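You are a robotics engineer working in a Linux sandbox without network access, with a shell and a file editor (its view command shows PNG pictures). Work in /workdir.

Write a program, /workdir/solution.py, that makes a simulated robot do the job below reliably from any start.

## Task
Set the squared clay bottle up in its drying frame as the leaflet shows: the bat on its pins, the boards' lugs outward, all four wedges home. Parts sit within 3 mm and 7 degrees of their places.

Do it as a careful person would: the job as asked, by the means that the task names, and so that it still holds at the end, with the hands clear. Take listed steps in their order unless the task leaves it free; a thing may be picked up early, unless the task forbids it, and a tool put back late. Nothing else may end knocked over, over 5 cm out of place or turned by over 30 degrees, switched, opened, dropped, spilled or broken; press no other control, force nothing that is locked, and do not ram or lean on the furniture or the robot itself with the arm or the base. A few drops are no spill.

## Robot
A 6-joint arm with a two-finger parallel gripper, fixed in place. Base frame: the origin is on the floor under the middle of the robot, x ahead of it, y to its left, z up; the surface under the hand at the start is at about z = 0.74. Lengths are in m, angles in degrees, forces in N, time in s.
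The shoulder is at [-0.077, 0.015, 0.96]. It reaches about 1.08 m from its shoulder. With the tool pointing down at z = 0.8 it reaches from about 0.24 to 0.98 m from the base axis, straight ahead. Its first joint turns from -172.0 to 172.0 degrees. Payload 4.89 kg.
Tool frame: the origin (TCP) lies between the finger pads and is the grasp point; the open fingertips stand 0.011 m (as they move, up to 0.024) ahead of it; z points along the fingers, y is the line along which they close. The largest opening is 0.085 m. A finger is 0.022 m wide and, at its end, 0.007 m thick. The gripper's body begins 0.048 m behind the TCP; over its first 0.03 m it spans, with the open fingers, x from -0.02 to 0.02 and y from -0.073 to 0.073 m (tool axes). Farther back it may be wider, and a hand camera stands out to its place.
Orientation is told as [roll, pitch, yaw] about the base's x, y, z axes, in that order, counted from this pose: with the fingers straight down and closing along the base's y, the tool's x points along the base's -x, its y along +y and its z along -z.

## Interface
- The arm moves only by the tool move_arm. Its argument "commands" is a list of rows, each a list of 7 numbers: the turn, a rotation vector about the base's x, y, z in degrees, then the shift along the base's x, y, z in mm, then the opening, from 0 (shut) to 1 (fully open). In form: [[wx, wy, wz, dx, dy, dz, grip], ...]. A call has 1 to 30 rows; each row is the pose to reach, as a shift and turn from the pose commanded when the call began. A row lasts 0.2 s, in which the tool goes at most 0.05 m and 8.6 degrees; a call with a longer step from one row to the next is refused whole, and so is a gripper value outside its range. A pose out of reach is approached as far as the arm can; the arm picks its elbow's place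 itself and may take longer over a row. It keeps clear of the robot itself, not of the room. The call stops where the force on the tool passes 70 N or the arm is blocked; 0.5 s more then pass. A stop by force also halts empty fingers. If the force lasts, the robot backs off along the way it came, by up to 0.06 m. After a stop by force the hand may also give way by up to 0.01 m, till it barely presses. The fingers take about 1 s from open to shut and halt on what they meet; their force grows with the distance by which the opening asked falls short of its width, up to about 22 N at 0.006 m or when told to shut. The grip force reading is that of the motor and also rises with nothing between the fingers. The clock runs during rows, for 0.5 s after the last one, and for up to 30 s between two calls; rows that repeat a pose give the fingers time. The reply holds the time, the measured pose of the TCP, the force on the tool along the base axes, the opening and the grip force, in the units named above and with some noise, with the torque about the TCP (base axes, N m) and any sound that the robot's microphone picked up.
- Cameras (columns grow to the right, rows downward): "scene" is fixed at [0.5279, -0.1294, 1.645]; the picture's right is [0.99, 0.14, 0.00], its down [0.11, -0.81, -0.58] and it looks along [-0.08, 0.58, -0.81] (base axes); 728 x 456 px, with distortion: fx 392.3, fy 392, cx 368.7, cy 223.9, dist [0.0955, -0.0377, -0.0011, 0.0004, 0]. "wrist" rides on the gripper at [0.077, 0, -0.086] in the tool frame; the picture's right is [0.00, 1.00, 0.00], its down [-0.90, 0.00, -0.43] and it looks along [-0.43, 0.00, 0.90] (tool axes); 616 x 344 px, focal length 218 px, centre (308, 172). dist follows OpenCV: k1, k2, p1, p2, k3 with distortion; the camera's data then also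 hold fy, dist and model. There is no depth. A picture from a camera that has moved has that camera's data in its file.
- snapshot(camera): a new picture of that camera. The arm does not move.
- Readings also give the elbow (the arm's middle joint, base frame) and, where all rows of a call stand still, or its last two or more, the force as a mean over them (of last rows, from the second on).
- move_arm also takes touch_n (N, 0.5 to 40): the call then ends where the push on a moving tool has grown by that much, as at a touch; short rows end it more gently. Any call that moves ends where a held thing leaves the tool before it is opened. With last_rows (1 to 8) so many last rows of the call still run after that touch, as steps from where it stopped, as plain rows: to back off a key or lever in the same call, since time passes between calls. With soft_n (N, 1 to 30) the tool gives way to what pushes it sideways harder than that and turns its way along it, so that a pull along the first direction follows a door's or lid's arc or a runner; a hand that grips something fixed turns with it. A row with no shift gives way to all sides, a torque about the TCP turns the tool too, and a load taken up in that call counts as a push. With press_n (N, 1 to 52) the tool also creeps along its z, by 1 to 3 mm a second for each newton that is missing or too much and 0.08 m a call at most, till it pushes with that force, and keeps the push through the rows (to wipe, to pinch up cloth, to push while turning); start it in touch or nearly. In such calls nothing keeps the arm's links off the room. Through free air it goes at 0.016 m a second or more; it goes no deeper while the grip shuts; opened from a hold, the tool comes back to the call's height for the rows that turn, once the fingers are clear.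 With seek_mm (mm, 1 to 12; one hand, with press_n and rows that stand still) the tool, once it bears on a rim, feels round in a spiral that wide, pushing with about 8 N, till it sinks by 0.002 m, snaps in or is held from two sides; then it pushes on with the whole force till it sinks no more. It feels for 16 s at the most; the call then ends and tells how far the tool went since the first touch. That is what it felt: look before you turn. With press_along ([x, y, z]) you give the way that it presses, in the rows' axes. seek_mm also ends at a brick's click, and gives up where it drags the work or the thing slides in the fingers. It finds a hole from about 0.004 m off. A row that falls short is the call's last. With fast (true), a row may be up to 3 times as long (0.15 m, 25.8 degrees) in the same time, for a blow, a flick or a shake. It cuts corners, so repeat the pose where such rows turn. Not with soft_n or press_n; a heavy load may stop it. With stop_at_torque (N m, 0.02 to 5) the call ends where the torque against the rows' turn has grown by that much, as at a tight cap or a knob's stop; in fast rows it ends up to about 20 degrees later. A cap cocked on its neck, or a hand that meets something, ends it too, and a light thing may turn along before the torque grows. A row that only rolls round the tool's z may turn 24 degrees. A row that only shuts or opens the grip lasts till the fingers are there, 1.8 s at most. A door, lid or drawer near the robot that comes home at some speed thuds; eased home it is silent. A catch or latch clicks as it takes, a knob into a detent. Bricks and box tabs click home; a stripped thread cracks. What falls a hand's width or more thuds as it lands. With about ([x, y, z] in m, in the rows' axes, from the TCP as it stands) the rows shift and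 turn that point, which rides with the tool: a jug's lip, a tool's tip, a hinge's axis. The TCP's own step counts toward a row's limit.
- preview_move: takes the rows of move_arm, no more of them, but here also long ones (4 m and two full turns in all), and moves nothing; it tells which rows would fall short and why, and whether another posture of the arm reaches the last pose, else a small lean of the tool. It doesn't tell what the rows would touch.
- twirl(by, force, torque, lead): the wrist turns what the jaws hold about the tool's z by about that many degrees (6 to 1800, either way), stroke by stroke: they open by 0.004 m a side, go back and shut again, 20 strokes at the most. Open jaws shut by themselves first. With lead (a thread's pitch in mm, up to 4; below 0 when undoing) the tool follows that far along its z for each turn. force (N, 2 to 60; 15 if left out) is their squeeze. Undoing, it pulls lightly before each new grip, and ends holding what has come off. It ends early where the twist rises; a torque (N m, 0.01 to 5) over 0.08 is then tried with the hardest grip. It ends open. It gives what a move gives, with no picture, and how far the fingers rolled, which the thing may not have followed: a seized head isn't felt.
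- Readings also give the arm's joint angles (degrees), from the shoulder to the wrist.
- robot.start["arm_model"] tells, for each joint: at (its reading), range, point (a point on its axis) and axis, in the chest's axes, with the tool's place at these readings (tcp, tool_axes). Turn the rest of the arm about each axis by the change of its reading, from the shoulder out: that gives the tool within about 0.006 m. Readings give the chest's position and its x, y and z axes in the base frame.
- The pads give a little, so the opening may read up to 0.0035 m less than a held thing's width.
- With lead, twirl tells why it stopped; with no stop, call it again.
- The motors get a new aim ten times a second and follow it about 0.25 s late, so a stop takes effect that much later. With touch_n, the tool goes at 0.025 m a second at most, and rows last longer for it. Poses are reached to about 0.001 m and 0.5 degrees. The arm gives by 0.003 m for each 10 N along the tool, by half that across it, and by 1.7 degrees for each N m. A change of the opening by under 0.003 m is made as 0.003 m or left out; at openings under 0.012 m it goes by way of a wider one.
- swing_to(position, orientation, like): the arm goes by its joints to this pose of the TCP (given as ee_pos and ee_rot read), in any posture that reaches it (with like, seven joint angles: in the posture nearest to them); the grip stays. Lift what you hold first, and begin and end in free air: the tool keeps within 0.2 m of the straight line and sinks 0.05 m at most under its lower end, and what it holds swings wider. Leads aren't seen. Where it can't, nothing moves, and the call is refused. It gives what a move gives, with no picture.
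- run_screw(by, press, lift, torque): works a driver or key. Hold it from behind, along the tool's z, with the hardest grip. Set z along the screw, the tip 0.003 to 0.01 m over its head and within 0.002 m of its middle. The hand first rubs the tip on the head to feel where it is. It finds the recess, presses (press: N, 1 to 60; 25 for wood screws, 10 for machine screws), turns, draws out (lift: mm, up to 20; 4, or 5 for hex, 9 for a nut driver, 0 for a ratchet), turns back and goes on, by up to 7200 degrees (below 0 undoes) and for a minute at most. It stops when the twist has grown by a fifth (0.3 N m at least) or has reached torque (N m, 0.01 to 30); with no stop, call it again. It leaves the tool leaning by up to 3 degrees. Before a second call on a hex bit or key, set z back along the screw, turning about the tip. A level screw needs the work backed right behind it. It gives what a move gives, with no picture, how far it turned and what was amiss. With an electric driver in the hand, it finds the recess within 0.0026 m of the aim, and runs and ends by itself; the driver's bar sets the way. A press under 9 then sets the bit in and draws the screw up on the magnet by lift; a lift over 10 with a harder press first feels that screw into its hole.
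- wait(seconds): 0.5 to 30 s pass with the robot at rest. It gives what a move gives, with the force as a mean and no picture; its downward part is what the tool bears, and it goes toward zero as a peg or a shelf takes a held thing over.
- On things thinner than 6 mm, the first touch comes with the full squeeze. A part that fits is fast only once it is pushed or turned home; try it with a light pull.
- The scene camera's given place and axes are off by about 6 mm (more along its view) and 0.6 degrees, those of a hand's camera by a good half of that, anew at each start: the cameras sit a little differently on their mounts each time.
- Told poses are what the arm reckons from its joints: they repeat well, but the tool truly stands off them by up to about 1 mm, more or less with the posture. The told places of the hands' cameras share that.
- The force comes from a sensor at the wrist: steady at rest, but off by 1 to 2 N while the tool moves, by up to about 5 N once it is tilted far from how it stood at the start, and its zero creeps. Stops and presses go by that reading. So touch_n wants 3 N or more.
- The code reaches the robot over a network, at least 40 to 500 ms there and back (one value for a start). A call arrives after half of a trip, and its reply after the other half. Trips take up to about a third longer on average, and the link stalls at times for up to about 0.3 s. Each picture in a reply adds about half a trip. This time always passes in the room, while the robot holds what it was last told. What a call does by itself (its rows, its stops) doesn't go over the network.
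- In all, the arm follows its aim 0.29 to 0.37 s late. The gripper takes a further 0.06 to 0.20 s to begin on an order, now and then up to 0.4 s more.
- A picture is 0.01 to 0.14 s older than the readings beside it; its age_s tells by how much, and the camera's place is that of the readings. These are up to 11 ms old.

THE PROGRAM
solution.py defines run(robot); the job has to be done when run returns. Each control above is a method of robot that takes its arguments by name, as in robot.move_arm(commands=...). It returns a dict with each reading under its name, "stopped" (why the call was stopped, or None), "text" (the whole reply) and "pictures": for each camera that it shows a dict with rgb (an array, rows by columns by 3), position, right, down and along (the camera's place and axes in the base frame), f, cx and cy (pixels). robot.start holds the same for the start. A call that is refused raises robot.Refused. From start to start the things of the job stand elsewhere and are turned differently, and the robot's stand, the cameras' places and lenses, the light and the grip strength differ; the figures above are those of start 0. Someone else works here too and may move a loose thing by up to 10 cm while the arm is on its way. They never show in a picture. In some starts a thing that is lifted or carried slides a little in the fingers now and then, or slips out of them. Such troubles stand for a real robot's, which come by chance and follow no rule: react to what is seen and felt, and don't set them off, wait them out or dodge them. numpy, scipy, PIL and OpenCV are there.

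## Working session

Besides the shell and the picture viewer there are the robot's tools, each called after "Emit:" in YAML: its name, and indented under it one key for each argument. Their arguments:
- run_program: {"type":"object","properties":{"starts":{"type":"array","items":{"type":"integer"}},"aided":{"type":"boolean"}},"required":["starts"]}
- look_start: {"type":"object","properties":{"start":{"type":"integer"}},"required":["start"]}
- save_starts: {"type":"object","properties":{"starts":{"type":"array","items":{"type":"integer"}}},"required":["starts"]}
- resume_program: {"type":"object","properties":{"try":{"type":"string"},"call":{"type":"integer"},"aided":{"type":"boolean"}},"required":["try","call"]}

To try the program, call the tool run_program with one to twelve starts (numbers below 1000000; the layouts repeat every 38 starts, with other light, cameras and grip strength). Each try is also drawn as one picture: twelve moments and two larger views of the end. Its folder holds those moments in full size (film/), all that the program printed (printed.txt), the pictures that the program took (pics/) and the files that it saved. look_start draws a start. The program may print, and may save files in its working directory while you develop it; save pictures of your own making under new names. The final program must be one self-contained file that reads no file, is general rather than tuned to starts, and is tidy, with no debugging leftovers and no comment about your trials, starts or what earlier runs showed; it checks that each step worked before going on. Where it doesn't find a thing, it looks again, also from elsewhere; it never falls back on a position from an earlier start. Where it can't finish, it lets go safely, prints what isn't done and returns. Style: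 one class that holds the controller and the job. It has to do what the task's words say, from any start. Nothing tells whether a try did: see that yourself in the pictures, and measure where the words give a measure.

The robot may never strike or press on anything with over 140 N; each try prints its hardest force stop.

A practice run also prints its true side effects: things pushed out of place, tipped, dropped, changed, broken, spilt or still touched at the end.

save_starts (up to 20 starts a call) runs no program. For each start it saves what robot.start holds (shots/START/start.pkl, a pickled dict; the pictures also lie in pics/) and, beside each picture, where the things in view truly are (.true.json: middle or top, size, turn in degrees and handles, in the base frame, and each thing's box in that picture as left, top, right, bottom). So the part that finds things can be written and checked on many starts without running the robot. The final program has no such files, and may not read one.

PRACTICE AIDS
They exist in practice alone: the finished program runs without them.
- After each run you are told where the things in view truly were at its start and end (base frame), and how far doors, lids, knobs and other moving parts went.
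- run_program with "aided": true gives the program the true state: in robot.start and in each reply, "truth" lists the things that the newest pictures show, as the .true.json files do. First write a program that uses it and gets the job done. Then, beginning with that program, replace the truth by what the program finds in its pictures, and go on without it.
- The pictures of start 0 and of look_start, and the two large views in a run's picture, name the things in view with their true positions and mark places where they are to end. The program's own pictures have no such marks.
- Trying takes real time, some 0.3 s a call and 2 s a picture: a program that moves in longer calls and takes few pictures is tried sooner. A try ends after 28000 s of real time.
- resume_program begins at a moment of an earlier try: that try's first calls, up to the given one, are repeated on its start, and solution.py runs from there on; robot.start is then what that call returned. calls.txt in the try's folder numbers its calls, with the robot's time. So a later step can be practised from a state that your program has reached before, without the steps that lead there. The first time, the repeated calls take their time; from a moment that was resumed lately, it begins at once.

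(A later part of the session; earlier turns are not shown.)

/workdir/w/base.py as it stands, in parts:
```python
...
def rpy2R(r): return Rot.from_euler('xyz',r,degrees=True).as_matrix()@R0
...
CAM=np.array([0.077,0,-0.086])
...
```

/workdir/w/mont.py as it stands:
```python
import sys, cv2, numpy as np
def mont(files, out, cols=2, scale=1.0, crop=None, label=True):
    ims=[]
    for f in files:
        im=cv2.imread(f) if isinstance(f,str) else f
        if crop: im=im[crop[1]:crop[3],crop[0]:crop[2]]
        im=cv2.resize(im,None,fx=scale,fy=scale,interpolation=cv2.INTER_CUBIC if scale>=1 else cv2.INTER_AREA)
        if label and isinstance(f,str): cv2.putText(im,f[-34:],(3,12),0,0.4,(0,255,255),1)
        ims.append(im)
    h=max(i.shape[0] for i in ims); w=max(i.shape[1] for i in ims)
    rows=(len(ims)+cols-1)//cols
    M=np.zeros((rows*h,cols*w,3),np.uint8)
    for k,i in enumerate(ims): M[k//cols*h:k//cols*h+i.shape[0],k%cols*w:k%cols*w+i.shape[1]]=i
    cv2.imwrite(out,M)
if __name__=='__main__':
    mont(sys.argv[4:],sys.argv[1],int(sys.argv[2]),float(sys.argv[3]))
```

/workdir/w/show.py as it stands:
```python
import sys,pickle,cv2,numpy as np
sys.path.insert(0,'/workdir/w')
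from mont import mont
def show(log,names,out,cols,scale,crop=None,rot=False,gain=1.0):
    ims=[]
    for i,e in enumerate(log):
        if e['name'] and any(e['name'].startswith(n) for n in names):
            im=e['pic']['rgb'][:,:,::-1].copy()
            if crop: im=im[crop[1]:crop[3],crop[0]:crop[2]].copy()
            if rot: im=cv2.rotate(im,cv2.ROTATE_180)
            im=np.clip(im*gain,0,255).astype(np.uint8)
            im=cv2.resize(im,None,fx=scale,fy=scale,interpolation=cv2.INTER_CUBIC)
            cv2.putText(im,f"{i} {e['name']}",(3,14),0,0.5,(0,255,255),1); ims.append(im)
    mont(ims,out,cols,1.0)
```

View /workdir/w/m1.png

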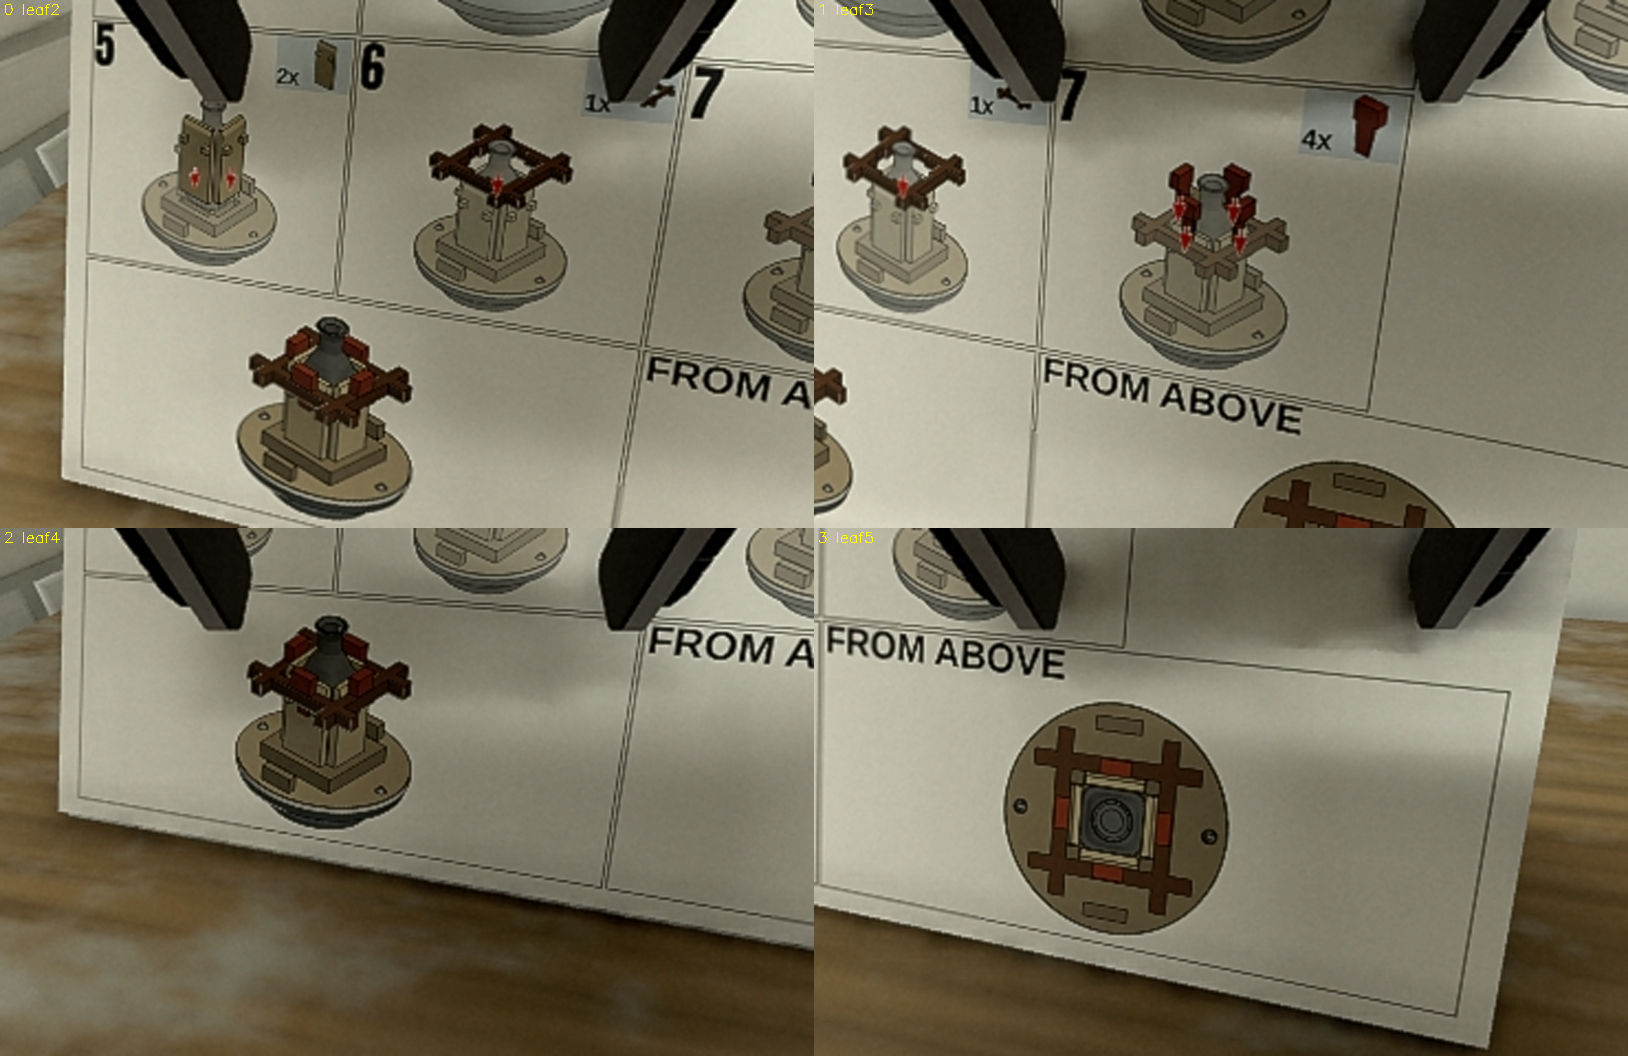

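View /workdir/w/m2.png

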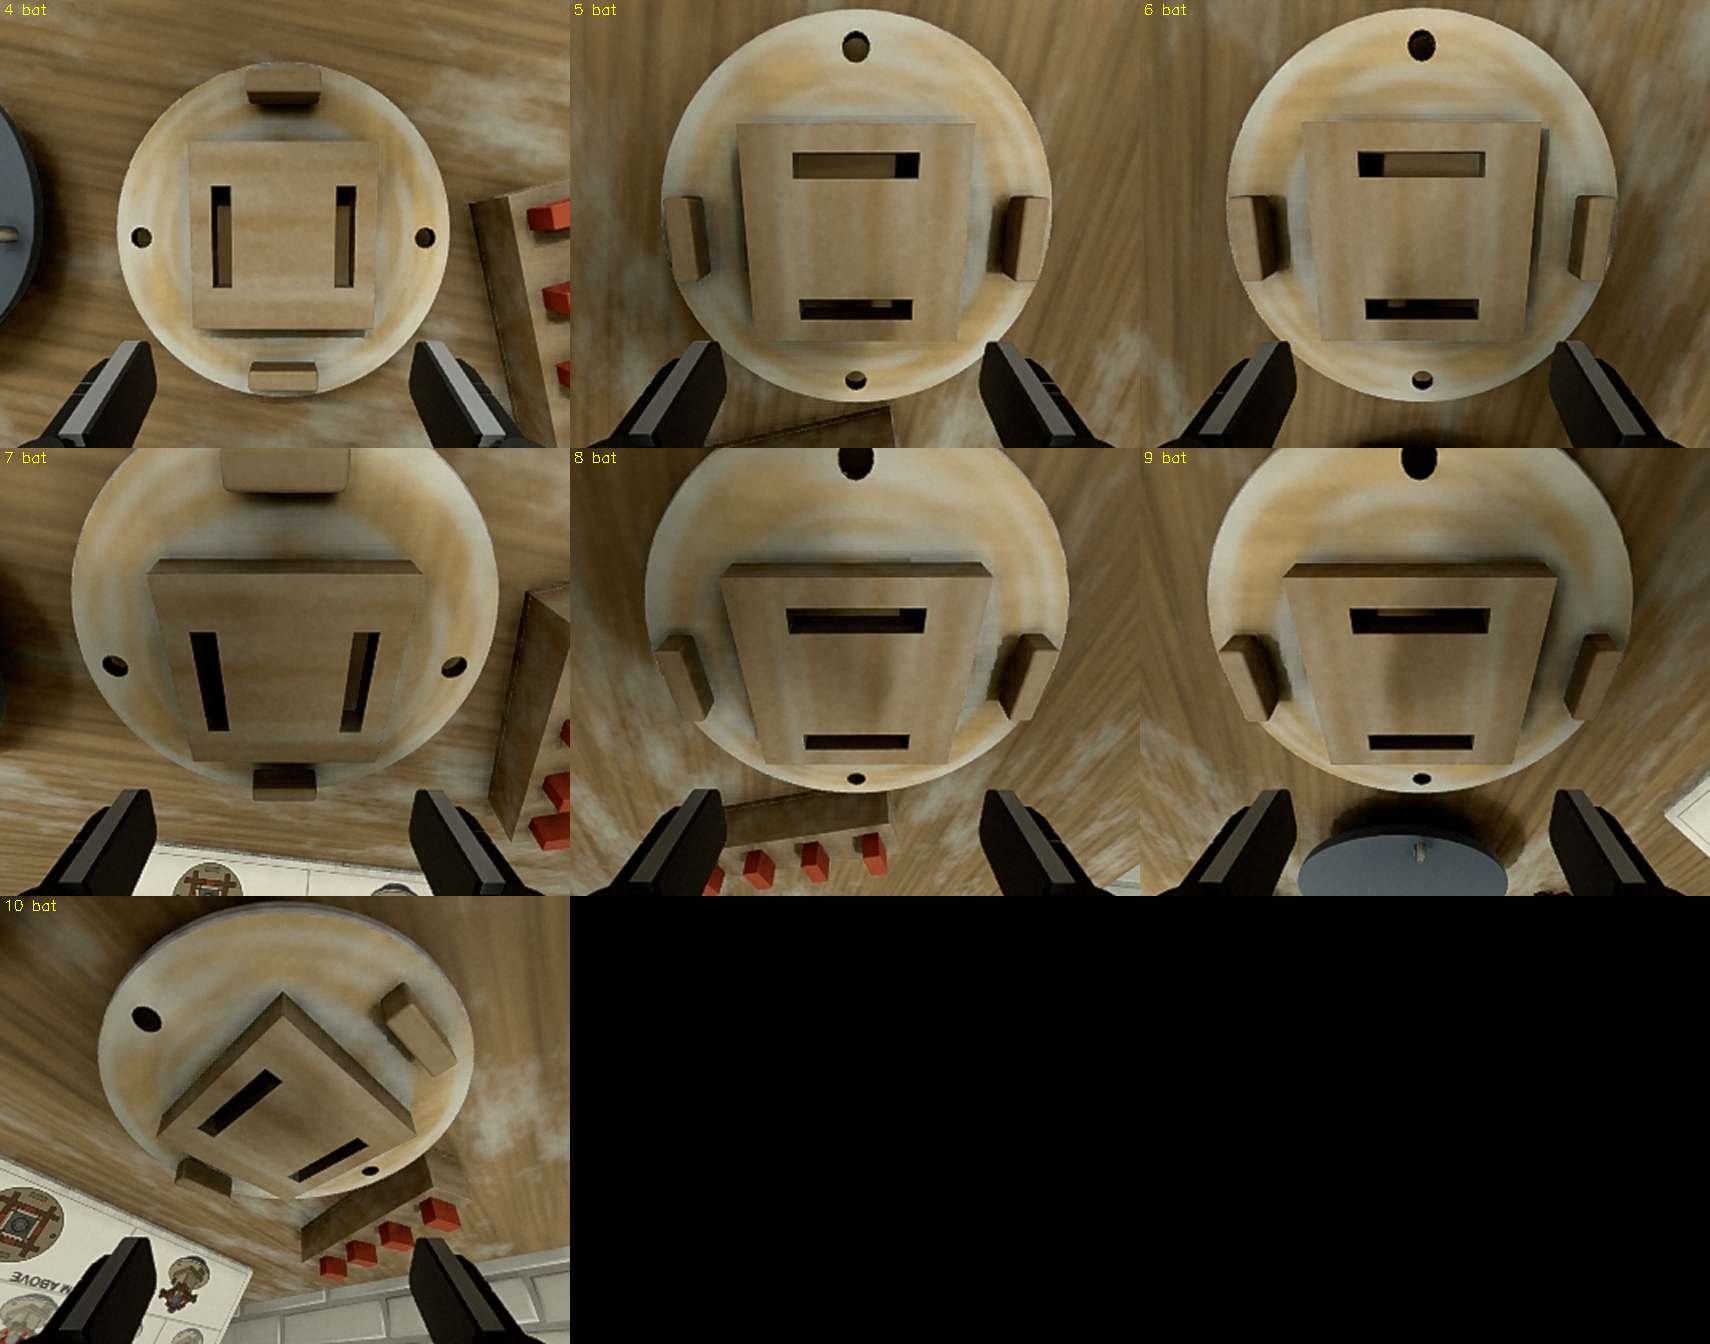

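```bash
cd /workdir; python3 - <<'E'
import sys; sys.path.insert(0,'/workdir/w')
from show import *
log=pickle.load(open('/workdir/runs/005_start22/log.pkl','rb'))
show(log,['wedge','wheel','collar','rack'],'/workdir/w/m1.png',3,1.6,(130,0,486,270),False,1.4)
show(log,['board','bottle','flat'],'/workdir/w/m2.png',4,1.8,(190,0,426,260),False,1.4)
show(log,['hand'],'/workdir/w/m3.png',2,1.1,None,False,1.6)
E
```

```text
(no output)
```

View /workdir/w/m1.png

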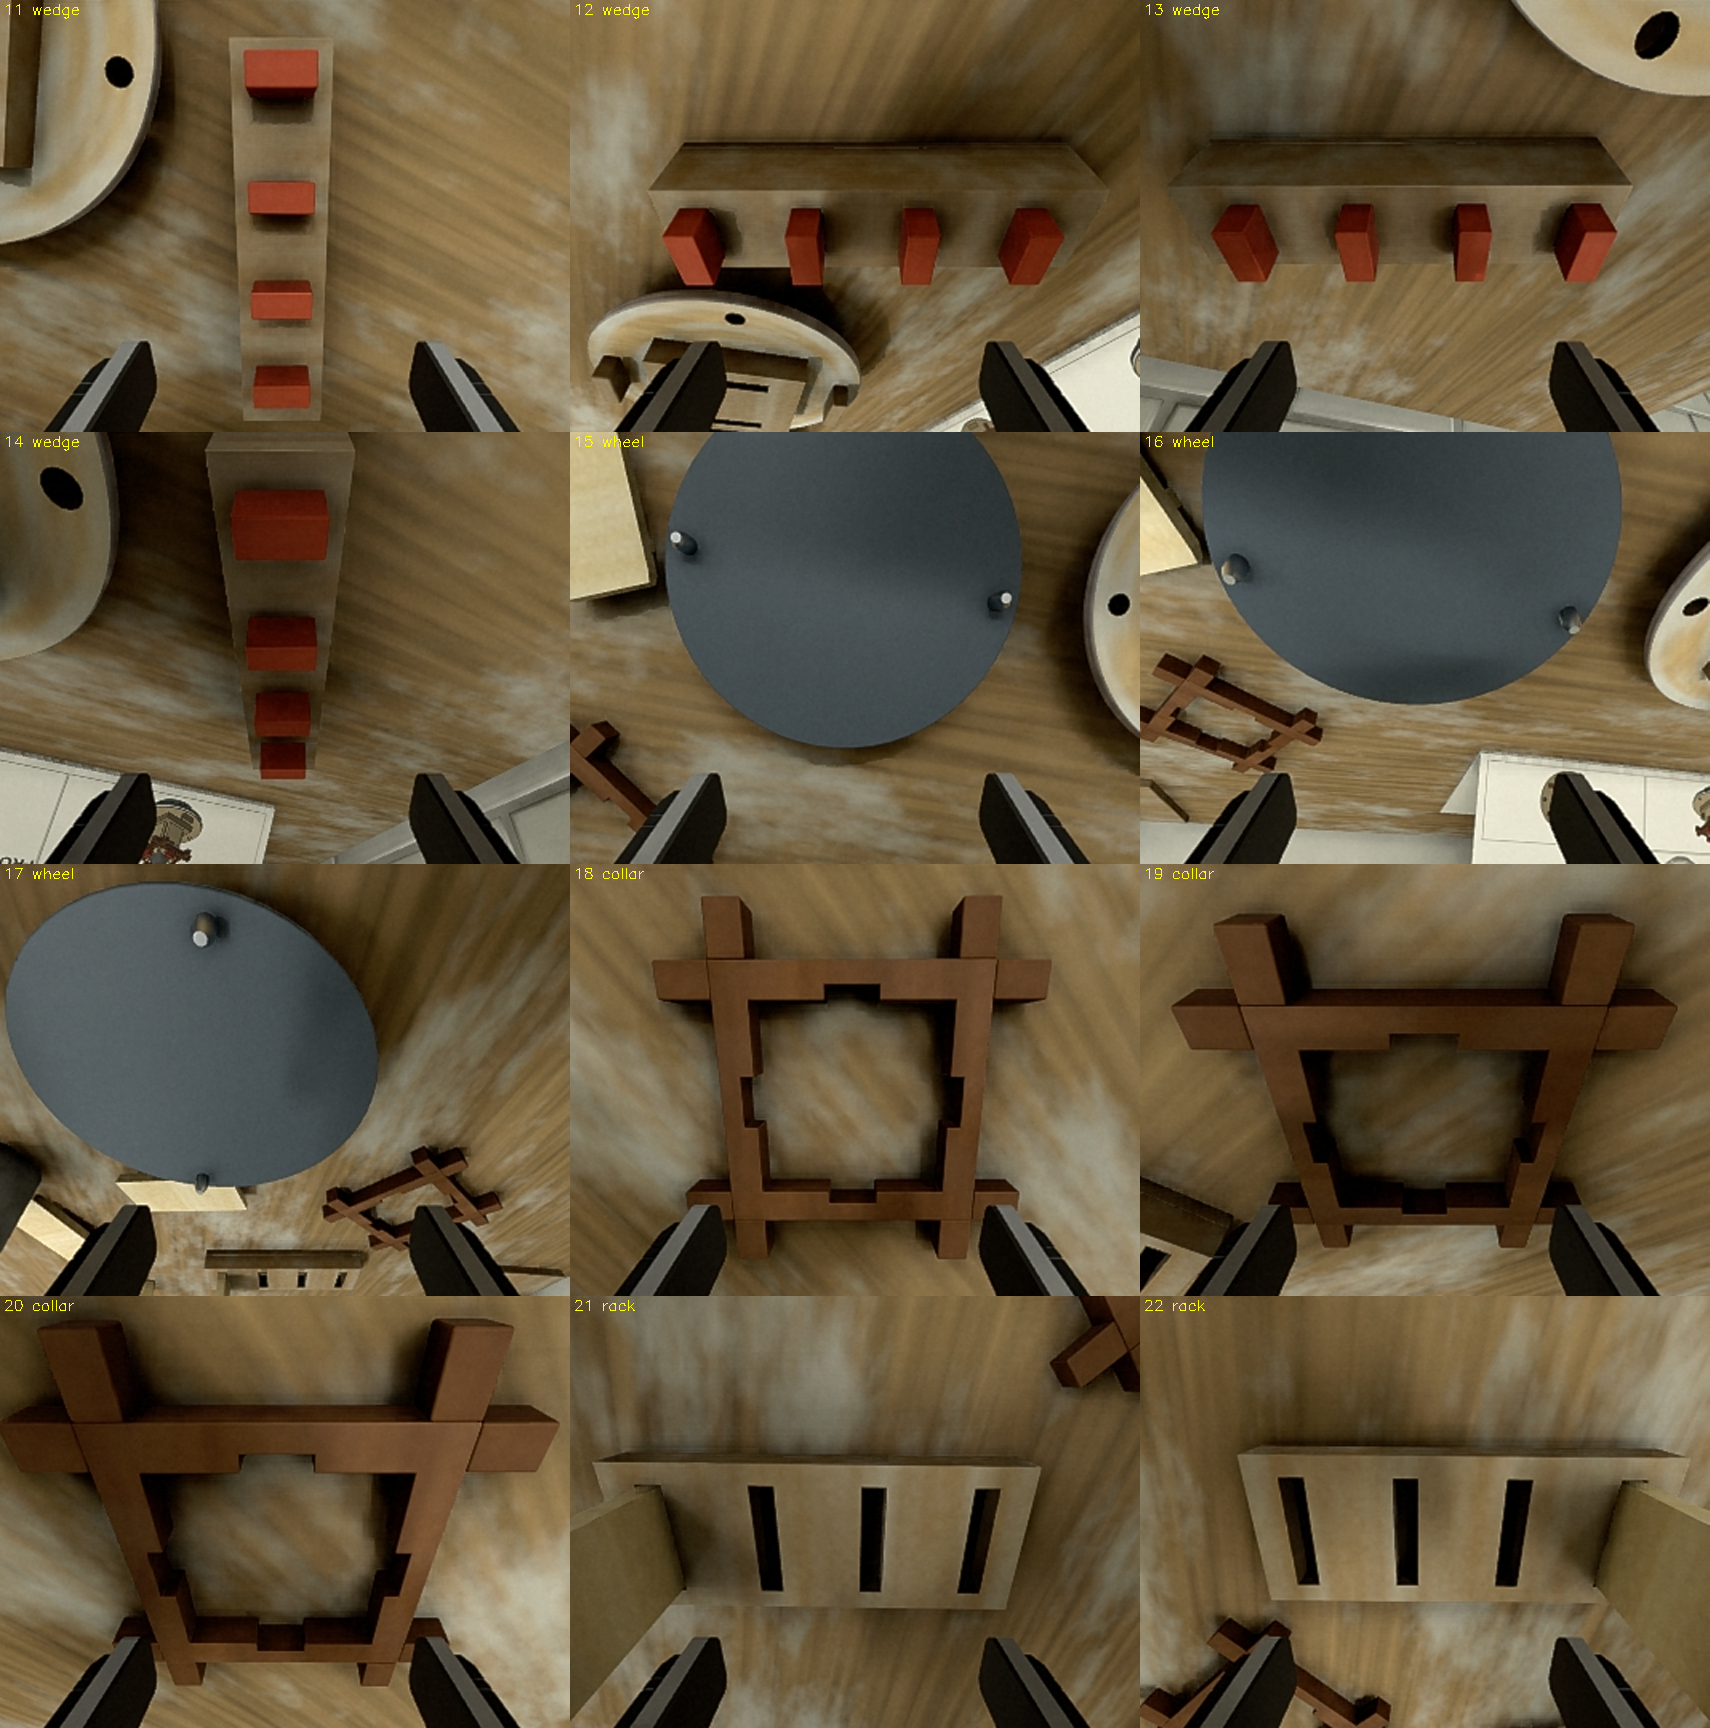

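View /workdir/w/m2.png

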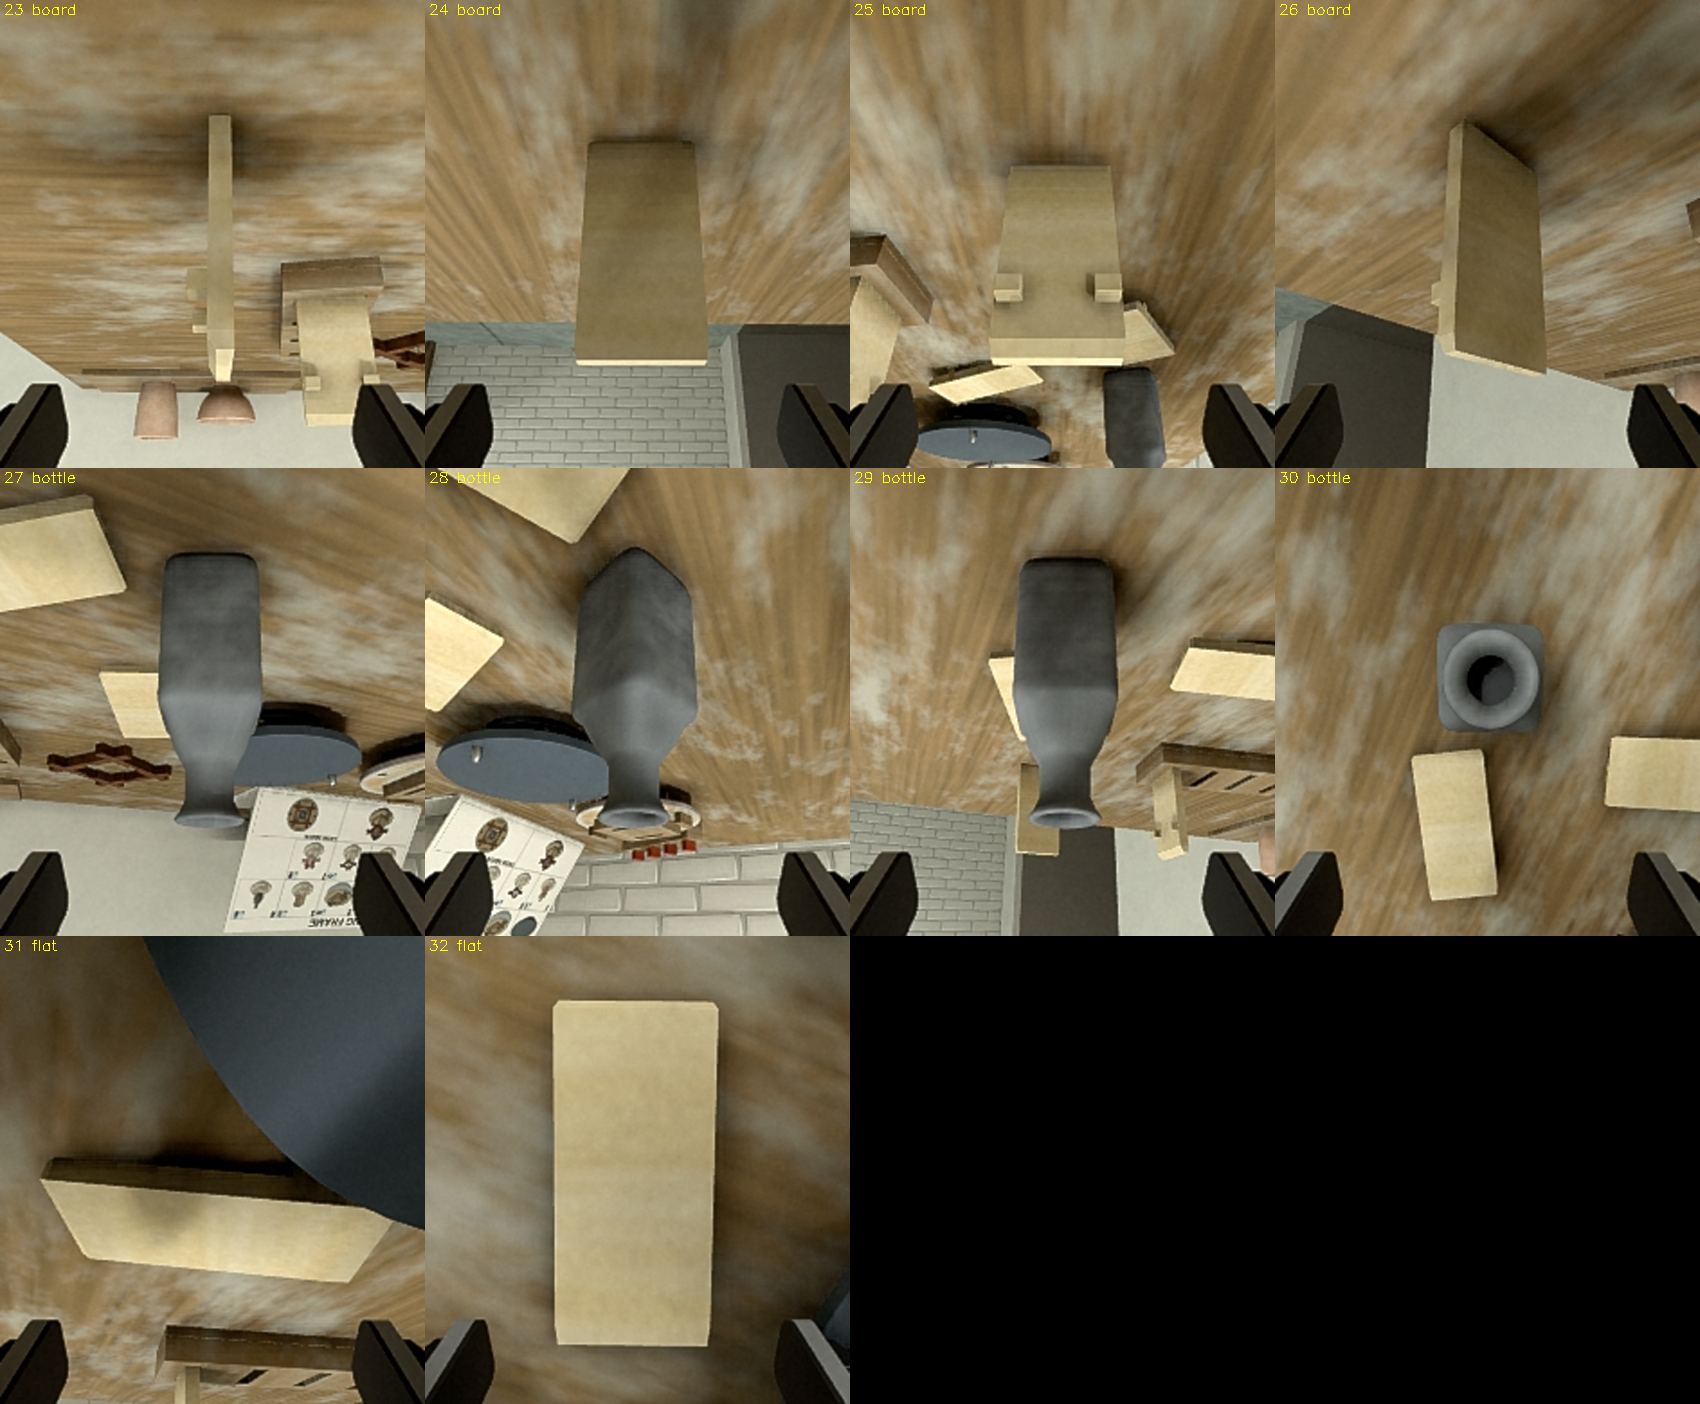

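View /workdir/w/m3.png

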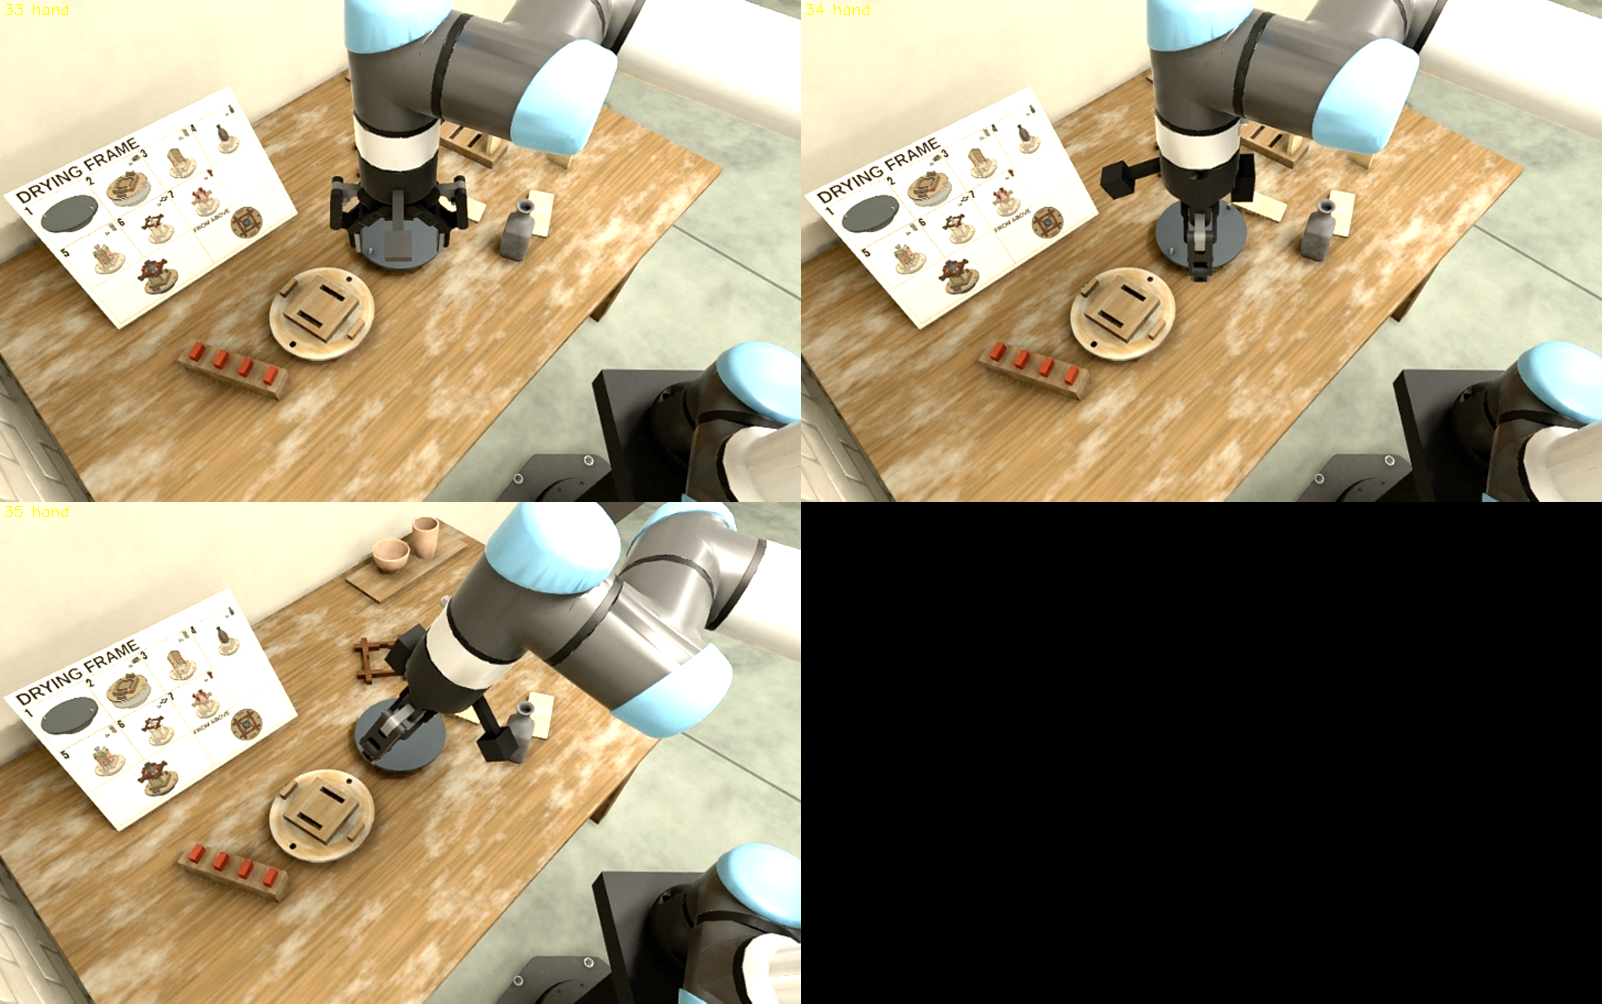

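```bash
cd /workdir; python3 - <<'E'
import sys; sys.path.insert(0,'/workdir/w')
from base import *
for s in range(0,38,5):
    m=pickle.load(open(f'/workdir/shots/{s}/start.pkl','rb')); w=m['pictures']['wrist']
    R=np.array(m['arm_model']['tool_axes']).T; p=np.array(m['ee_pos'])
    C=np.c_[w['right'],w['down'],w['along']]
    print(s,R.T@(w['position']-p),(R.T@C).T.ravel(),w['f'],w['cx'],w['cy'])
log=pickle.load(open('/workdir/runs/005_start22/log.pkl','rb'))
A=[]
for e in log:
    if e['cam']!='wrist': continue
    w=e['pic']; R=rpy2R(e['read']['ee_rot']); p=np.array(e['read']['ee_pos']); C=np.c_[w['right'],w['down'],w['along']]
    A.append(np.r_[R.T@(w['position']-p),(R.T@C).T.ravel(),1000*(p-e['p']),Rot.from_matrix(R@e['R'].T).as_rotvec(degrees=True)])
A=np.array(A); print(A.mean(0)); print(A.std(0)); print(A[:,12:].round(2))
E
python3 - <<'E'
import sys; sys.path.insert(0,'/workdir/w')
from mont import *
mont([f'/workdir/shots/{s}/pics/000_wrist.png' for s in (0,1,2,5,12,17,20,30)],'/workdir/w/m1.png',2,2.2,(130,180,486,344))
E
```

```text
0 [ 0.0769  0.0011 -0.0863] [-0.0011  1.      0.0003 -0.9025 -0.0009 -0.4307 -0.4307 -0.0008  0.9025] 218.3 308.0 172.0
5 [ 0.0778  0.0005 -0.0865] [ 0.      1.      0.0011 -0.9031  0.0005 -0.4295 -0.4295 -0.001   0.9031] 218.3 308.0 172.0
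10 [ 0.0765  0.0006 -0.0864] [-0.0003  1.      0.0001 -0.903  -0.0003 -0.4297 -0.4298 -0.0002  0.903 ] 218.3 308.0 172.0
15 [ 0.0764  0.0008 -0.0863] [ 0.0002  1.      0.0002 -0.9028  0.0003 -0.4302 -0.4302 -0.0001  0.9028] 218.3 308.0 172.0
20 [ 0.0766 -0.001  -0.0864] [-0.0004  1.     -0.0011 -0.9033 -0.0009 -0.4289 -0.4289  0.0008  0.9033] 218.3 308.0 172.0
25 [ 0.0764  0.0007 -0.0862] [ 0.0006  1.      0.0004 -0.9026  0.0006 -0.4305 -0.4305 -0.0002  0.9026] 218.3 308.0 172.0
30 [ 0.0777 -0.     -0.0864] [-0.0014  1.      0.0013 -0.9031 -0.0008 -0.4294 -0.4294 -0.0018  0.9031] 218.3 308.0 172.0
35 [ 0.0777 -0.0002 -0.0864] [-0.001   1.     -0.0003 -0.9028 -0.0011 -0.43   -0.43   -0.0003  0.9028] 218.3 308.0 172.0
[  0.0765  -0.0004  -0.0863   0.0007   1.       0.0002  -0.9021   0.0007  -0.4315  -0.4315   0.0001   0.9021  -0.6799  -0.2449 -10.1505  -0.0147
  -0.0976  -0.0597]
[ 0.0006  0.0006  0.0003  0.001   0.      0.0019  0.0006  0.0014  0.0013  0.0013  0.0016  0.0006  0.8385  0.7346 11.8067  0.1976  0.1717  0.1338]
[[ -0.12  -0.16  -0.45   0.08  -0.06  -0.1 ]
 [  0.19   0.21   0.25   0.08  -0.06  -0.1 ]
 [  0.14  -0.    -0.45   0.08  -0.06  -0.1 ]
 [ -1.59   0.51   1.15   0.09  -0.39  -0.24]
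 [ -0.04   0.33  -0.33  -0.     0.     0.1 ]
 [  0.32   0.08   0.21   0.11  -0.19  -0.07]
 [ -0.02   0.22  -0.19   0.06   0.08  -0.  ]
 [  0.38   0.37   0.34  -0.02  -0.22   0.15]
 [  0.33   0.38   0.24   0.08  -0.05  -0.23]
 [ -0.23   0.72   0.04   0.1   -0.19  -0.05]
 [  0.2    0.36   0.36  -0.17  -0.2   -0.  ]
 [ -0.19  -0.07   0.01   0.22   0.03   0.18]
 [  0.07   0.7   -0.28  -0.23   0.19  -0.1 ]
 [ -0.07   0.2   -0.48   0.24   0.13  -0.27]
 [  0.16   0.64   0.06  -0.03  -0.09  -0.04]
 [  0.01   0.73  -0.23   0.19   0.1   -0.16]
 [ -0.02   0.55  -0.44  -0.11   0.19  -0.05]
 [  0.08   0.34  -0.12   0.02  -0.13   0.24]
 [ -0.15   0.26  -0.09  -0.19  -0.12   0.02]
 [ -1.17  -0.56 -24.17  -0.08  -0.11  -0.03]
 [ -1.14  -0.86 -23.78   0.15  -0.37  -0.21]
 [ -1.65  -0.56 -24.08  -0.41   0.29   0.18]
 [ -1.15  -1.14 -23.88   0.16  -0.11  -0.11]
 [ -1.74  -0.93 -23.73   0.08  -0.49  -0.07]
 [ -1.73  -0.96 -23.53  -0.18   0.03  -0.23]
 [ -1.38  -0.68 -23.53   0.38  -0.22  -0.06]
 [ -1.62  -1.2  -24.03  -0.45  -0.1   -0.2 ]
 [ -1.88  -0.92 -23.88   0.06  -0.38  -0.08]
 [ -1.86  -1.14 -23.78   0.09  -0.2   -0.21]
 [ -1.99  -0.95 -24.28  -0.34  -0.08  -0.18]
 [ -1.66  -1.36 -23.78  -0.35  -0.08   0.06]
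 [ -1.68  -1.76 -24.21  -0.31  -0.09  -0.17]
 [ -1.21  -1.45 -23.95   0.11  -0.26   0.15]]
```

View /workdir/w/m1.png

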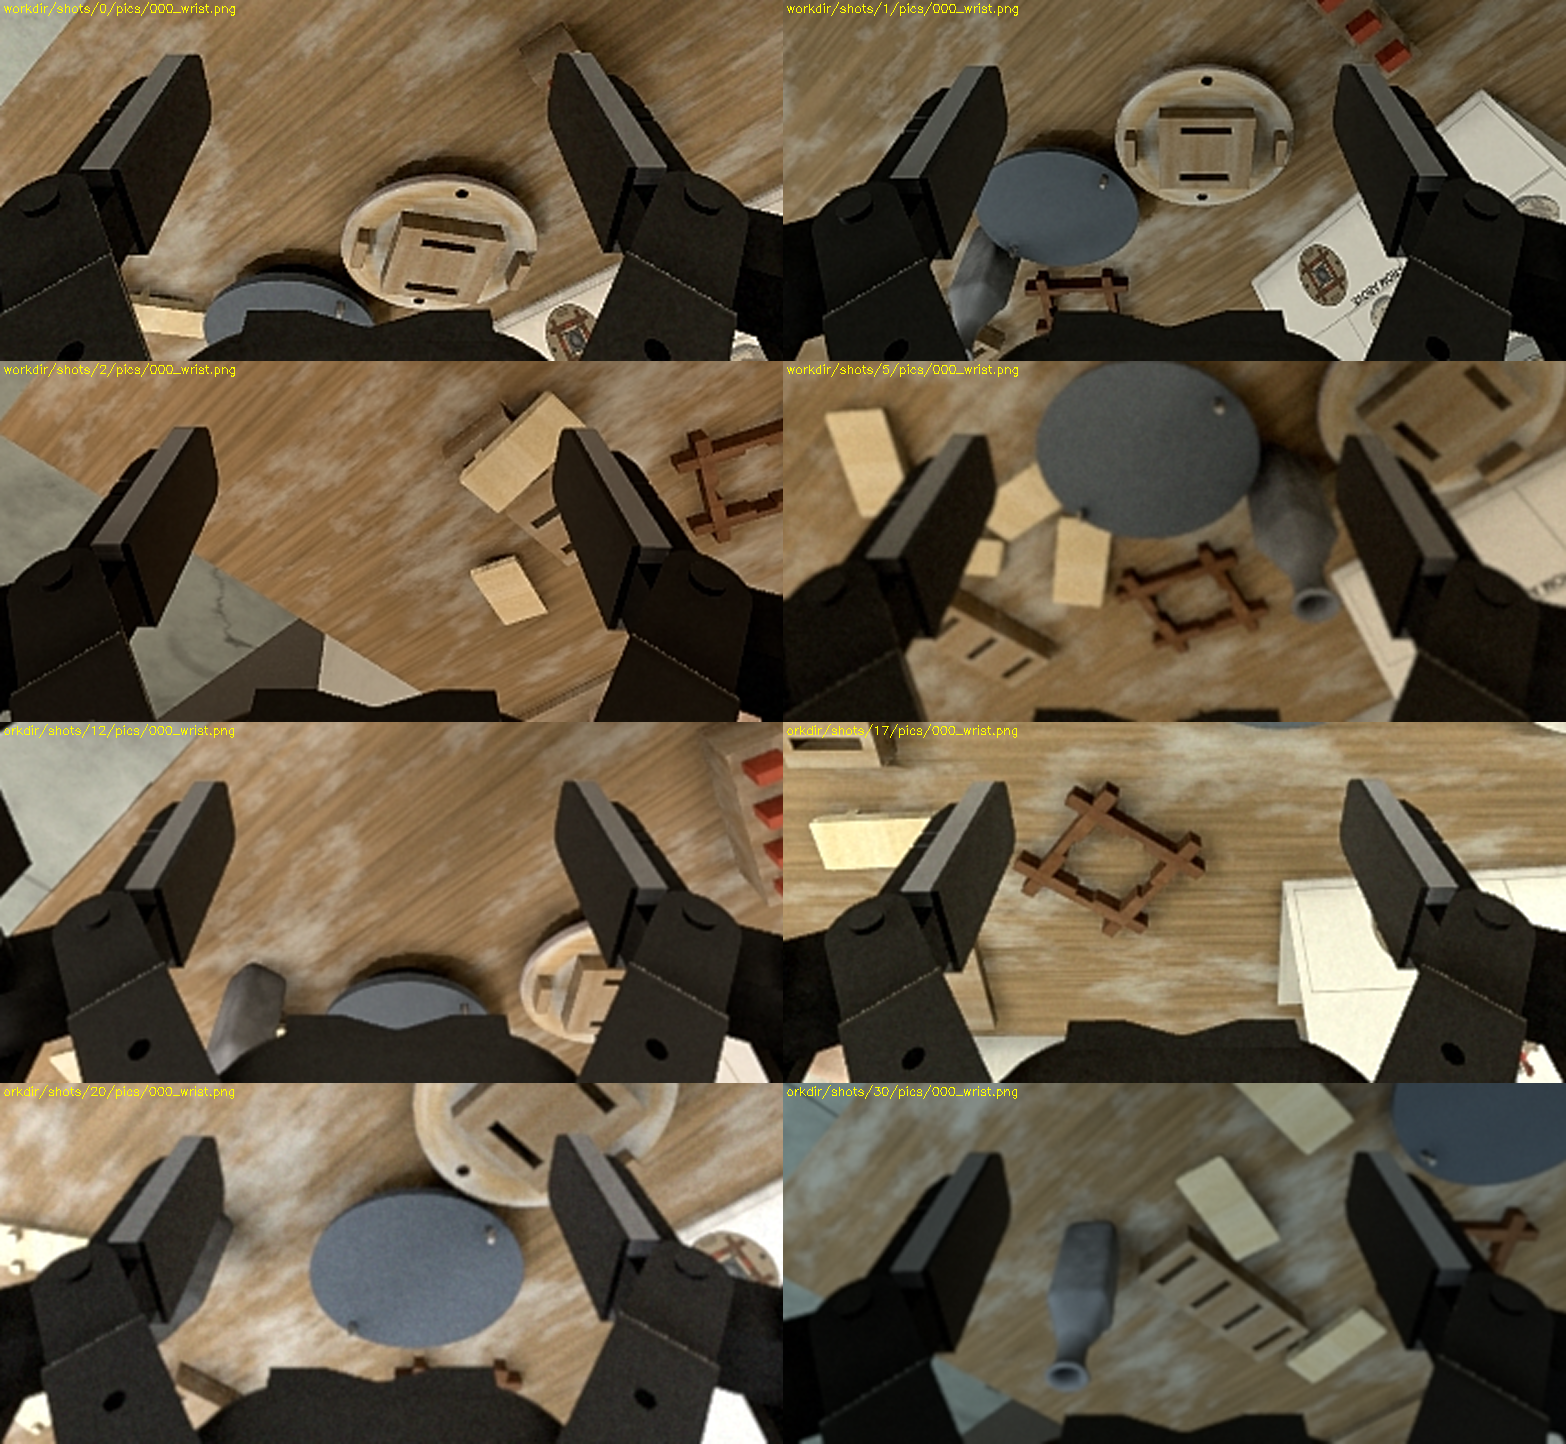

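```bash
cd /workdir; cat > w/t1.py <<'E'
import sys; sys.path.insert(0,'/workdir/w')
from base import *
log=pickle.load(open('/workdir/runs/005_start22/log.pkl','rb'))
a=np.radians(25.5)
M=np.array([[0,1,0],[-np.cos(a),0,-np.sin(a)],[-np.sin(a),0,np.cos(a)]]).T
for i,e in enumerate(log):
    if e['cam']!='wrist': continue
    w=e['pic']; R=rpy2R(e['read']['ee_rot']); p=np.array(e['read']['ee_pos']); C=np.c_[w['right'],w['down'],w['along']]
    Rc=C@M.T
    d=w['position']-p
    print(i,np.round(e['read']['ee_rot']),(1000*(Rc.T@d-CAM)).round(1),(1000*(d-Rc@CAM)).round(1),Rot.from_matrix(Rc@R.T).as_rotvec(degrees=True).round(2),'cmd',Rot.from_matrix(Rc@e['R'].T).as_rotvec(degrees=True).round(2),(1000*(w['position']-Rc@CAM-e['p'])).round(1))
E
python3 w/t1.py
```

```text
0 [  0. -29.  55.] [-0.9 -0.8 -0.5] [ 1.  -0.   0.9] [ 0.06 -0.12  0.06] cmd [ 0.14 -0.18 -0.04] [ 0.9 -0.2  0.4]
1 [  0. -29.  55.] [-0.8 -1.1 -0.6] [ 1.1 -0.3  0.9] [ 0.06 -0.12  0.07] cmd [ 0.15 -0.17 -0.03] [ 1.3 -0.1  1.1]
2 [  0. -29.  55.] [-1.1 -0.7 -0.2] [1.1 0.3 0.7] [ 0.07 -0.13  0.09] cmd [ 0.16 -0.19 -0.01] [1.2 0.3 0.3]
3 [ -0. -29.  55.] [-1.  -0.7 -0.3] [1.  0.1 0.8] [ 0.06 -0.15  0.05] cmd [ 0.15 -0.53 -0.19] [-0.6  0.6  1.9]
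4 [ 0. 20. 56.] [-0.9 -0.7 -0.7] [1.2 0.6 0.4] [ 0.12 -0.13  0.02] cmd [ 0.12 -0.13  0.12] [1.2 0.9 0. ]
5 [ -0.  10. 146.] [ 1.  -0.6 -0.1] [ 1.1 -0.   0.3] [ 0.11 -0.18  0.06] cmd [ 0.21 -0.38 -0.  ] [1.5 0.1 0.5]
6 [  0.  10. -34.] [-0.9  0.7 -0.6] [1.2 0.  0.4] [ 0.07 -0.1   0.05] cmd [ 0.12 -0.02  0.05] [1.1 0.3 0.2]
7 [ -0. -16.  56.] [-0.8 -0.8 -0.4] [1.1 0.1 0.6] [ 0.1  -0.1   0.01] cmd [ 0.08 -0.32  0.16] [1.5 0.5 1. ]
8 [ -0. -16. 146.] [ 0.7 -0.6 -0.5] [1.  0.1 0.3] [ 0.04 -0.19  0.01] cmd [ 0.12 -0.24 -0.21] [1.3 0.5 0.5]
9 [  0. -16. -34.] [-1.2  0.7 -0.2] [ 1.3 -0.1  0.5] [ 0.11 -0.07  0.07] cmd [ 0.21 -0.26  0.02] [1.  0.6 0.5]
10 [ -0. -30. 100.] [-0.1 -0.9 -0.4] [0.9 0.  0.4] [ 0.04 -0.15  0.  ] cmd [-0.13 -0.35  0.  ] [1.1 0.4 0.8]
11 [ 0.  9. 71.] [-0.5 -1.3 -0.4] [1.4 0.1 0.3] [ 0.03 -0.14  0.04] cmd [ 0.25 -0.11  0.22] [1.2 0.  0.3]
12 [ -0. -20. -19.] [-1.5  0.6 -0.4] [1.4 0.1 0.9] [ 0.15 -0.18  0.1 ] cmd [-0.09  0.   -0.  ] [1.4 0.8 0.6]
13 [ -0. -21. 161.] [ 0.7 -0.4 -0.7] [0.9 0.1 0.4] [ 0.05 -0.19  0.03] cmd [ 0.29 -0.07 -0.24] [ 0.9  0.3 -0.1]
14 [ -0. -26.  71.] [-0.3 -1.1 -0.5] [ 1.  -0.3  0.6] [ 0.07 -0.11  0.1 ] cmd [ 0.04 -0.19  0.05] [1.2 0.3 0.7]
15 [ 0. 17. 55.] [-0.6 -1.1 -0.8] [1.4 0.  0.5] [ 0.08 -0.15  0.04] cmd [ 0.28 -0.05 -0.12] [1.4 0.7 0.3]
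16 [  0. -27.  55.] [-0.9 -0.7 -0.4] [1.  0.1 0.8] [ 0.05 -0.13  0.02] cmd [-0.06  0.05 -0.03] [0.9 0.7 0.4]
17 [  0. -23. -35.] [-1.3  0.5 -0.2] [ 1.2 -0.2  0.7] [ 0.1  -0.12  0.01] cmd [ 0.12 -0.26  0.25] [1.3 0.1 0.5]
18 [-0. 10. 97.] [ 0.2 -1.  -0.3] [1.1 0.  0.3] [ 0.08 -0.11 -0.01] cmd [-0.11 -0.23  0.01] [0.9 0.3 0.2]
19 [ -0. -16.   7.] [-1.  -0.3 -0.3] [ 0.9 -0.2  0.6] [ 0.09 -0.12  0.06] cmd [ 0.01 -0.23  0.03] [ -0.3  -0.8 -23.6]
20 [ -0. -16.  97.] [-0.1 -0.8 -0.6] [0.8 0.  0.6] [ 0.06 -0.15  0.02] cmd [ 0.2  -0.52 -0.18] [ -0.3  -0.8 -23.1]
21 [ -0.  -2. -35.] [-1.2  0.7 -0.3] [ 1.3 -0.1  0.4] [ 0.04 -0.15 -0.02] cmd [-0.37  0.14  0.16] [ -0.3  -0.7 -23.7]
22 [ -0.  -2. 145.] [ 0.9 -0.5 -0.3] [ 1.  -0.1  0.3] [ 0.1  -0.14  0.09] cmd [ 0.26 -0.25 -0.02] [ -0.2  -1.3 -23.6]
23 [ -0. -42.  46.] [-1.  -0.7 -0.3] [ 0.9 -0.1  0.8] [ 0.04 -0.13  0.05] cmd [ 0.12 -0.62 -0.02] [ -0.8  -1.1 -22.9]
24 [ -0. -42. -44.] [-1.1  0.8  0.3] [ 1.3 -0.2  0.5] [ 0.07 -0.14  0.02] cmd [-0.11 -0.11 -0.21] [ -0.4  -1.1 -23. ]
25 [ -0. -32. 136.] [ 0.4 -0.6 -0.4] [0.7 0.1 0.2] [ 0.08 -0.19  0.01] cmd [ 0.46 -0.41 -0.05] [ -0.6  -0.6 -23.4]
26 [ -1. -42.   0.] [-1.3 -0.1  0.2] [ 1.1 -0.1  0.7] [ 0.11 -0.18  0.06] cmd [-0.34 -0.28 -0.14] [ -0.5  -1.3 -23.4]
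27 [ -0. -49.  68.] [-0.6 -0.7 -0.5] [ 0.6 -0.2  0.8] [ 0.02 -0.07  0.02] cmd [ 0.08 -0.45 -0.06] [ -1.2  -1.1 -23.1]
28 [ -0. -44. 113.] [-0.  -0.9 -0.6] [1.  0.  0.5] [ 0.07 -0.11  0.11] cmd [ 0.16 -0.31 -0.1 ] [ -0.9  -1.1 -23.3]
29 [ -0. -44. -22.] [-1.3  0.3  0.3] [ 1.2 -0.1  0.7] [ 0.05 -0.12  0.03] cmd [-0.29 -0.19 -0.14] [ -0.8  -1.1 -23.6]
30 [ -0.  11. -22.] [-1.4  0.6 -0.3] [1.6 0.  0.1] [ 0.04 -0.1   0.04] cmd [-0.31 -0.17  0.1 ] [ -0.1  -1.3 -23.7]
31 [ -0. -35. -23.] [-1.6  0.5  0. ] [ 1.4 -0.   0.9] [ 0.08 -0.06  0.05] cmd [-0.23 -0.15 -0.12] [ -0.2  -1.8 -23.3]
32 [-0. 15. 67.] [-0.6 -0.9 -0.7] [1.1 0.4 0.5] [ 0.01 -0.19 -0.  ] cmd [ 0.12 -0.44  0.15] [ -0.1  -1.  -23.4]
```

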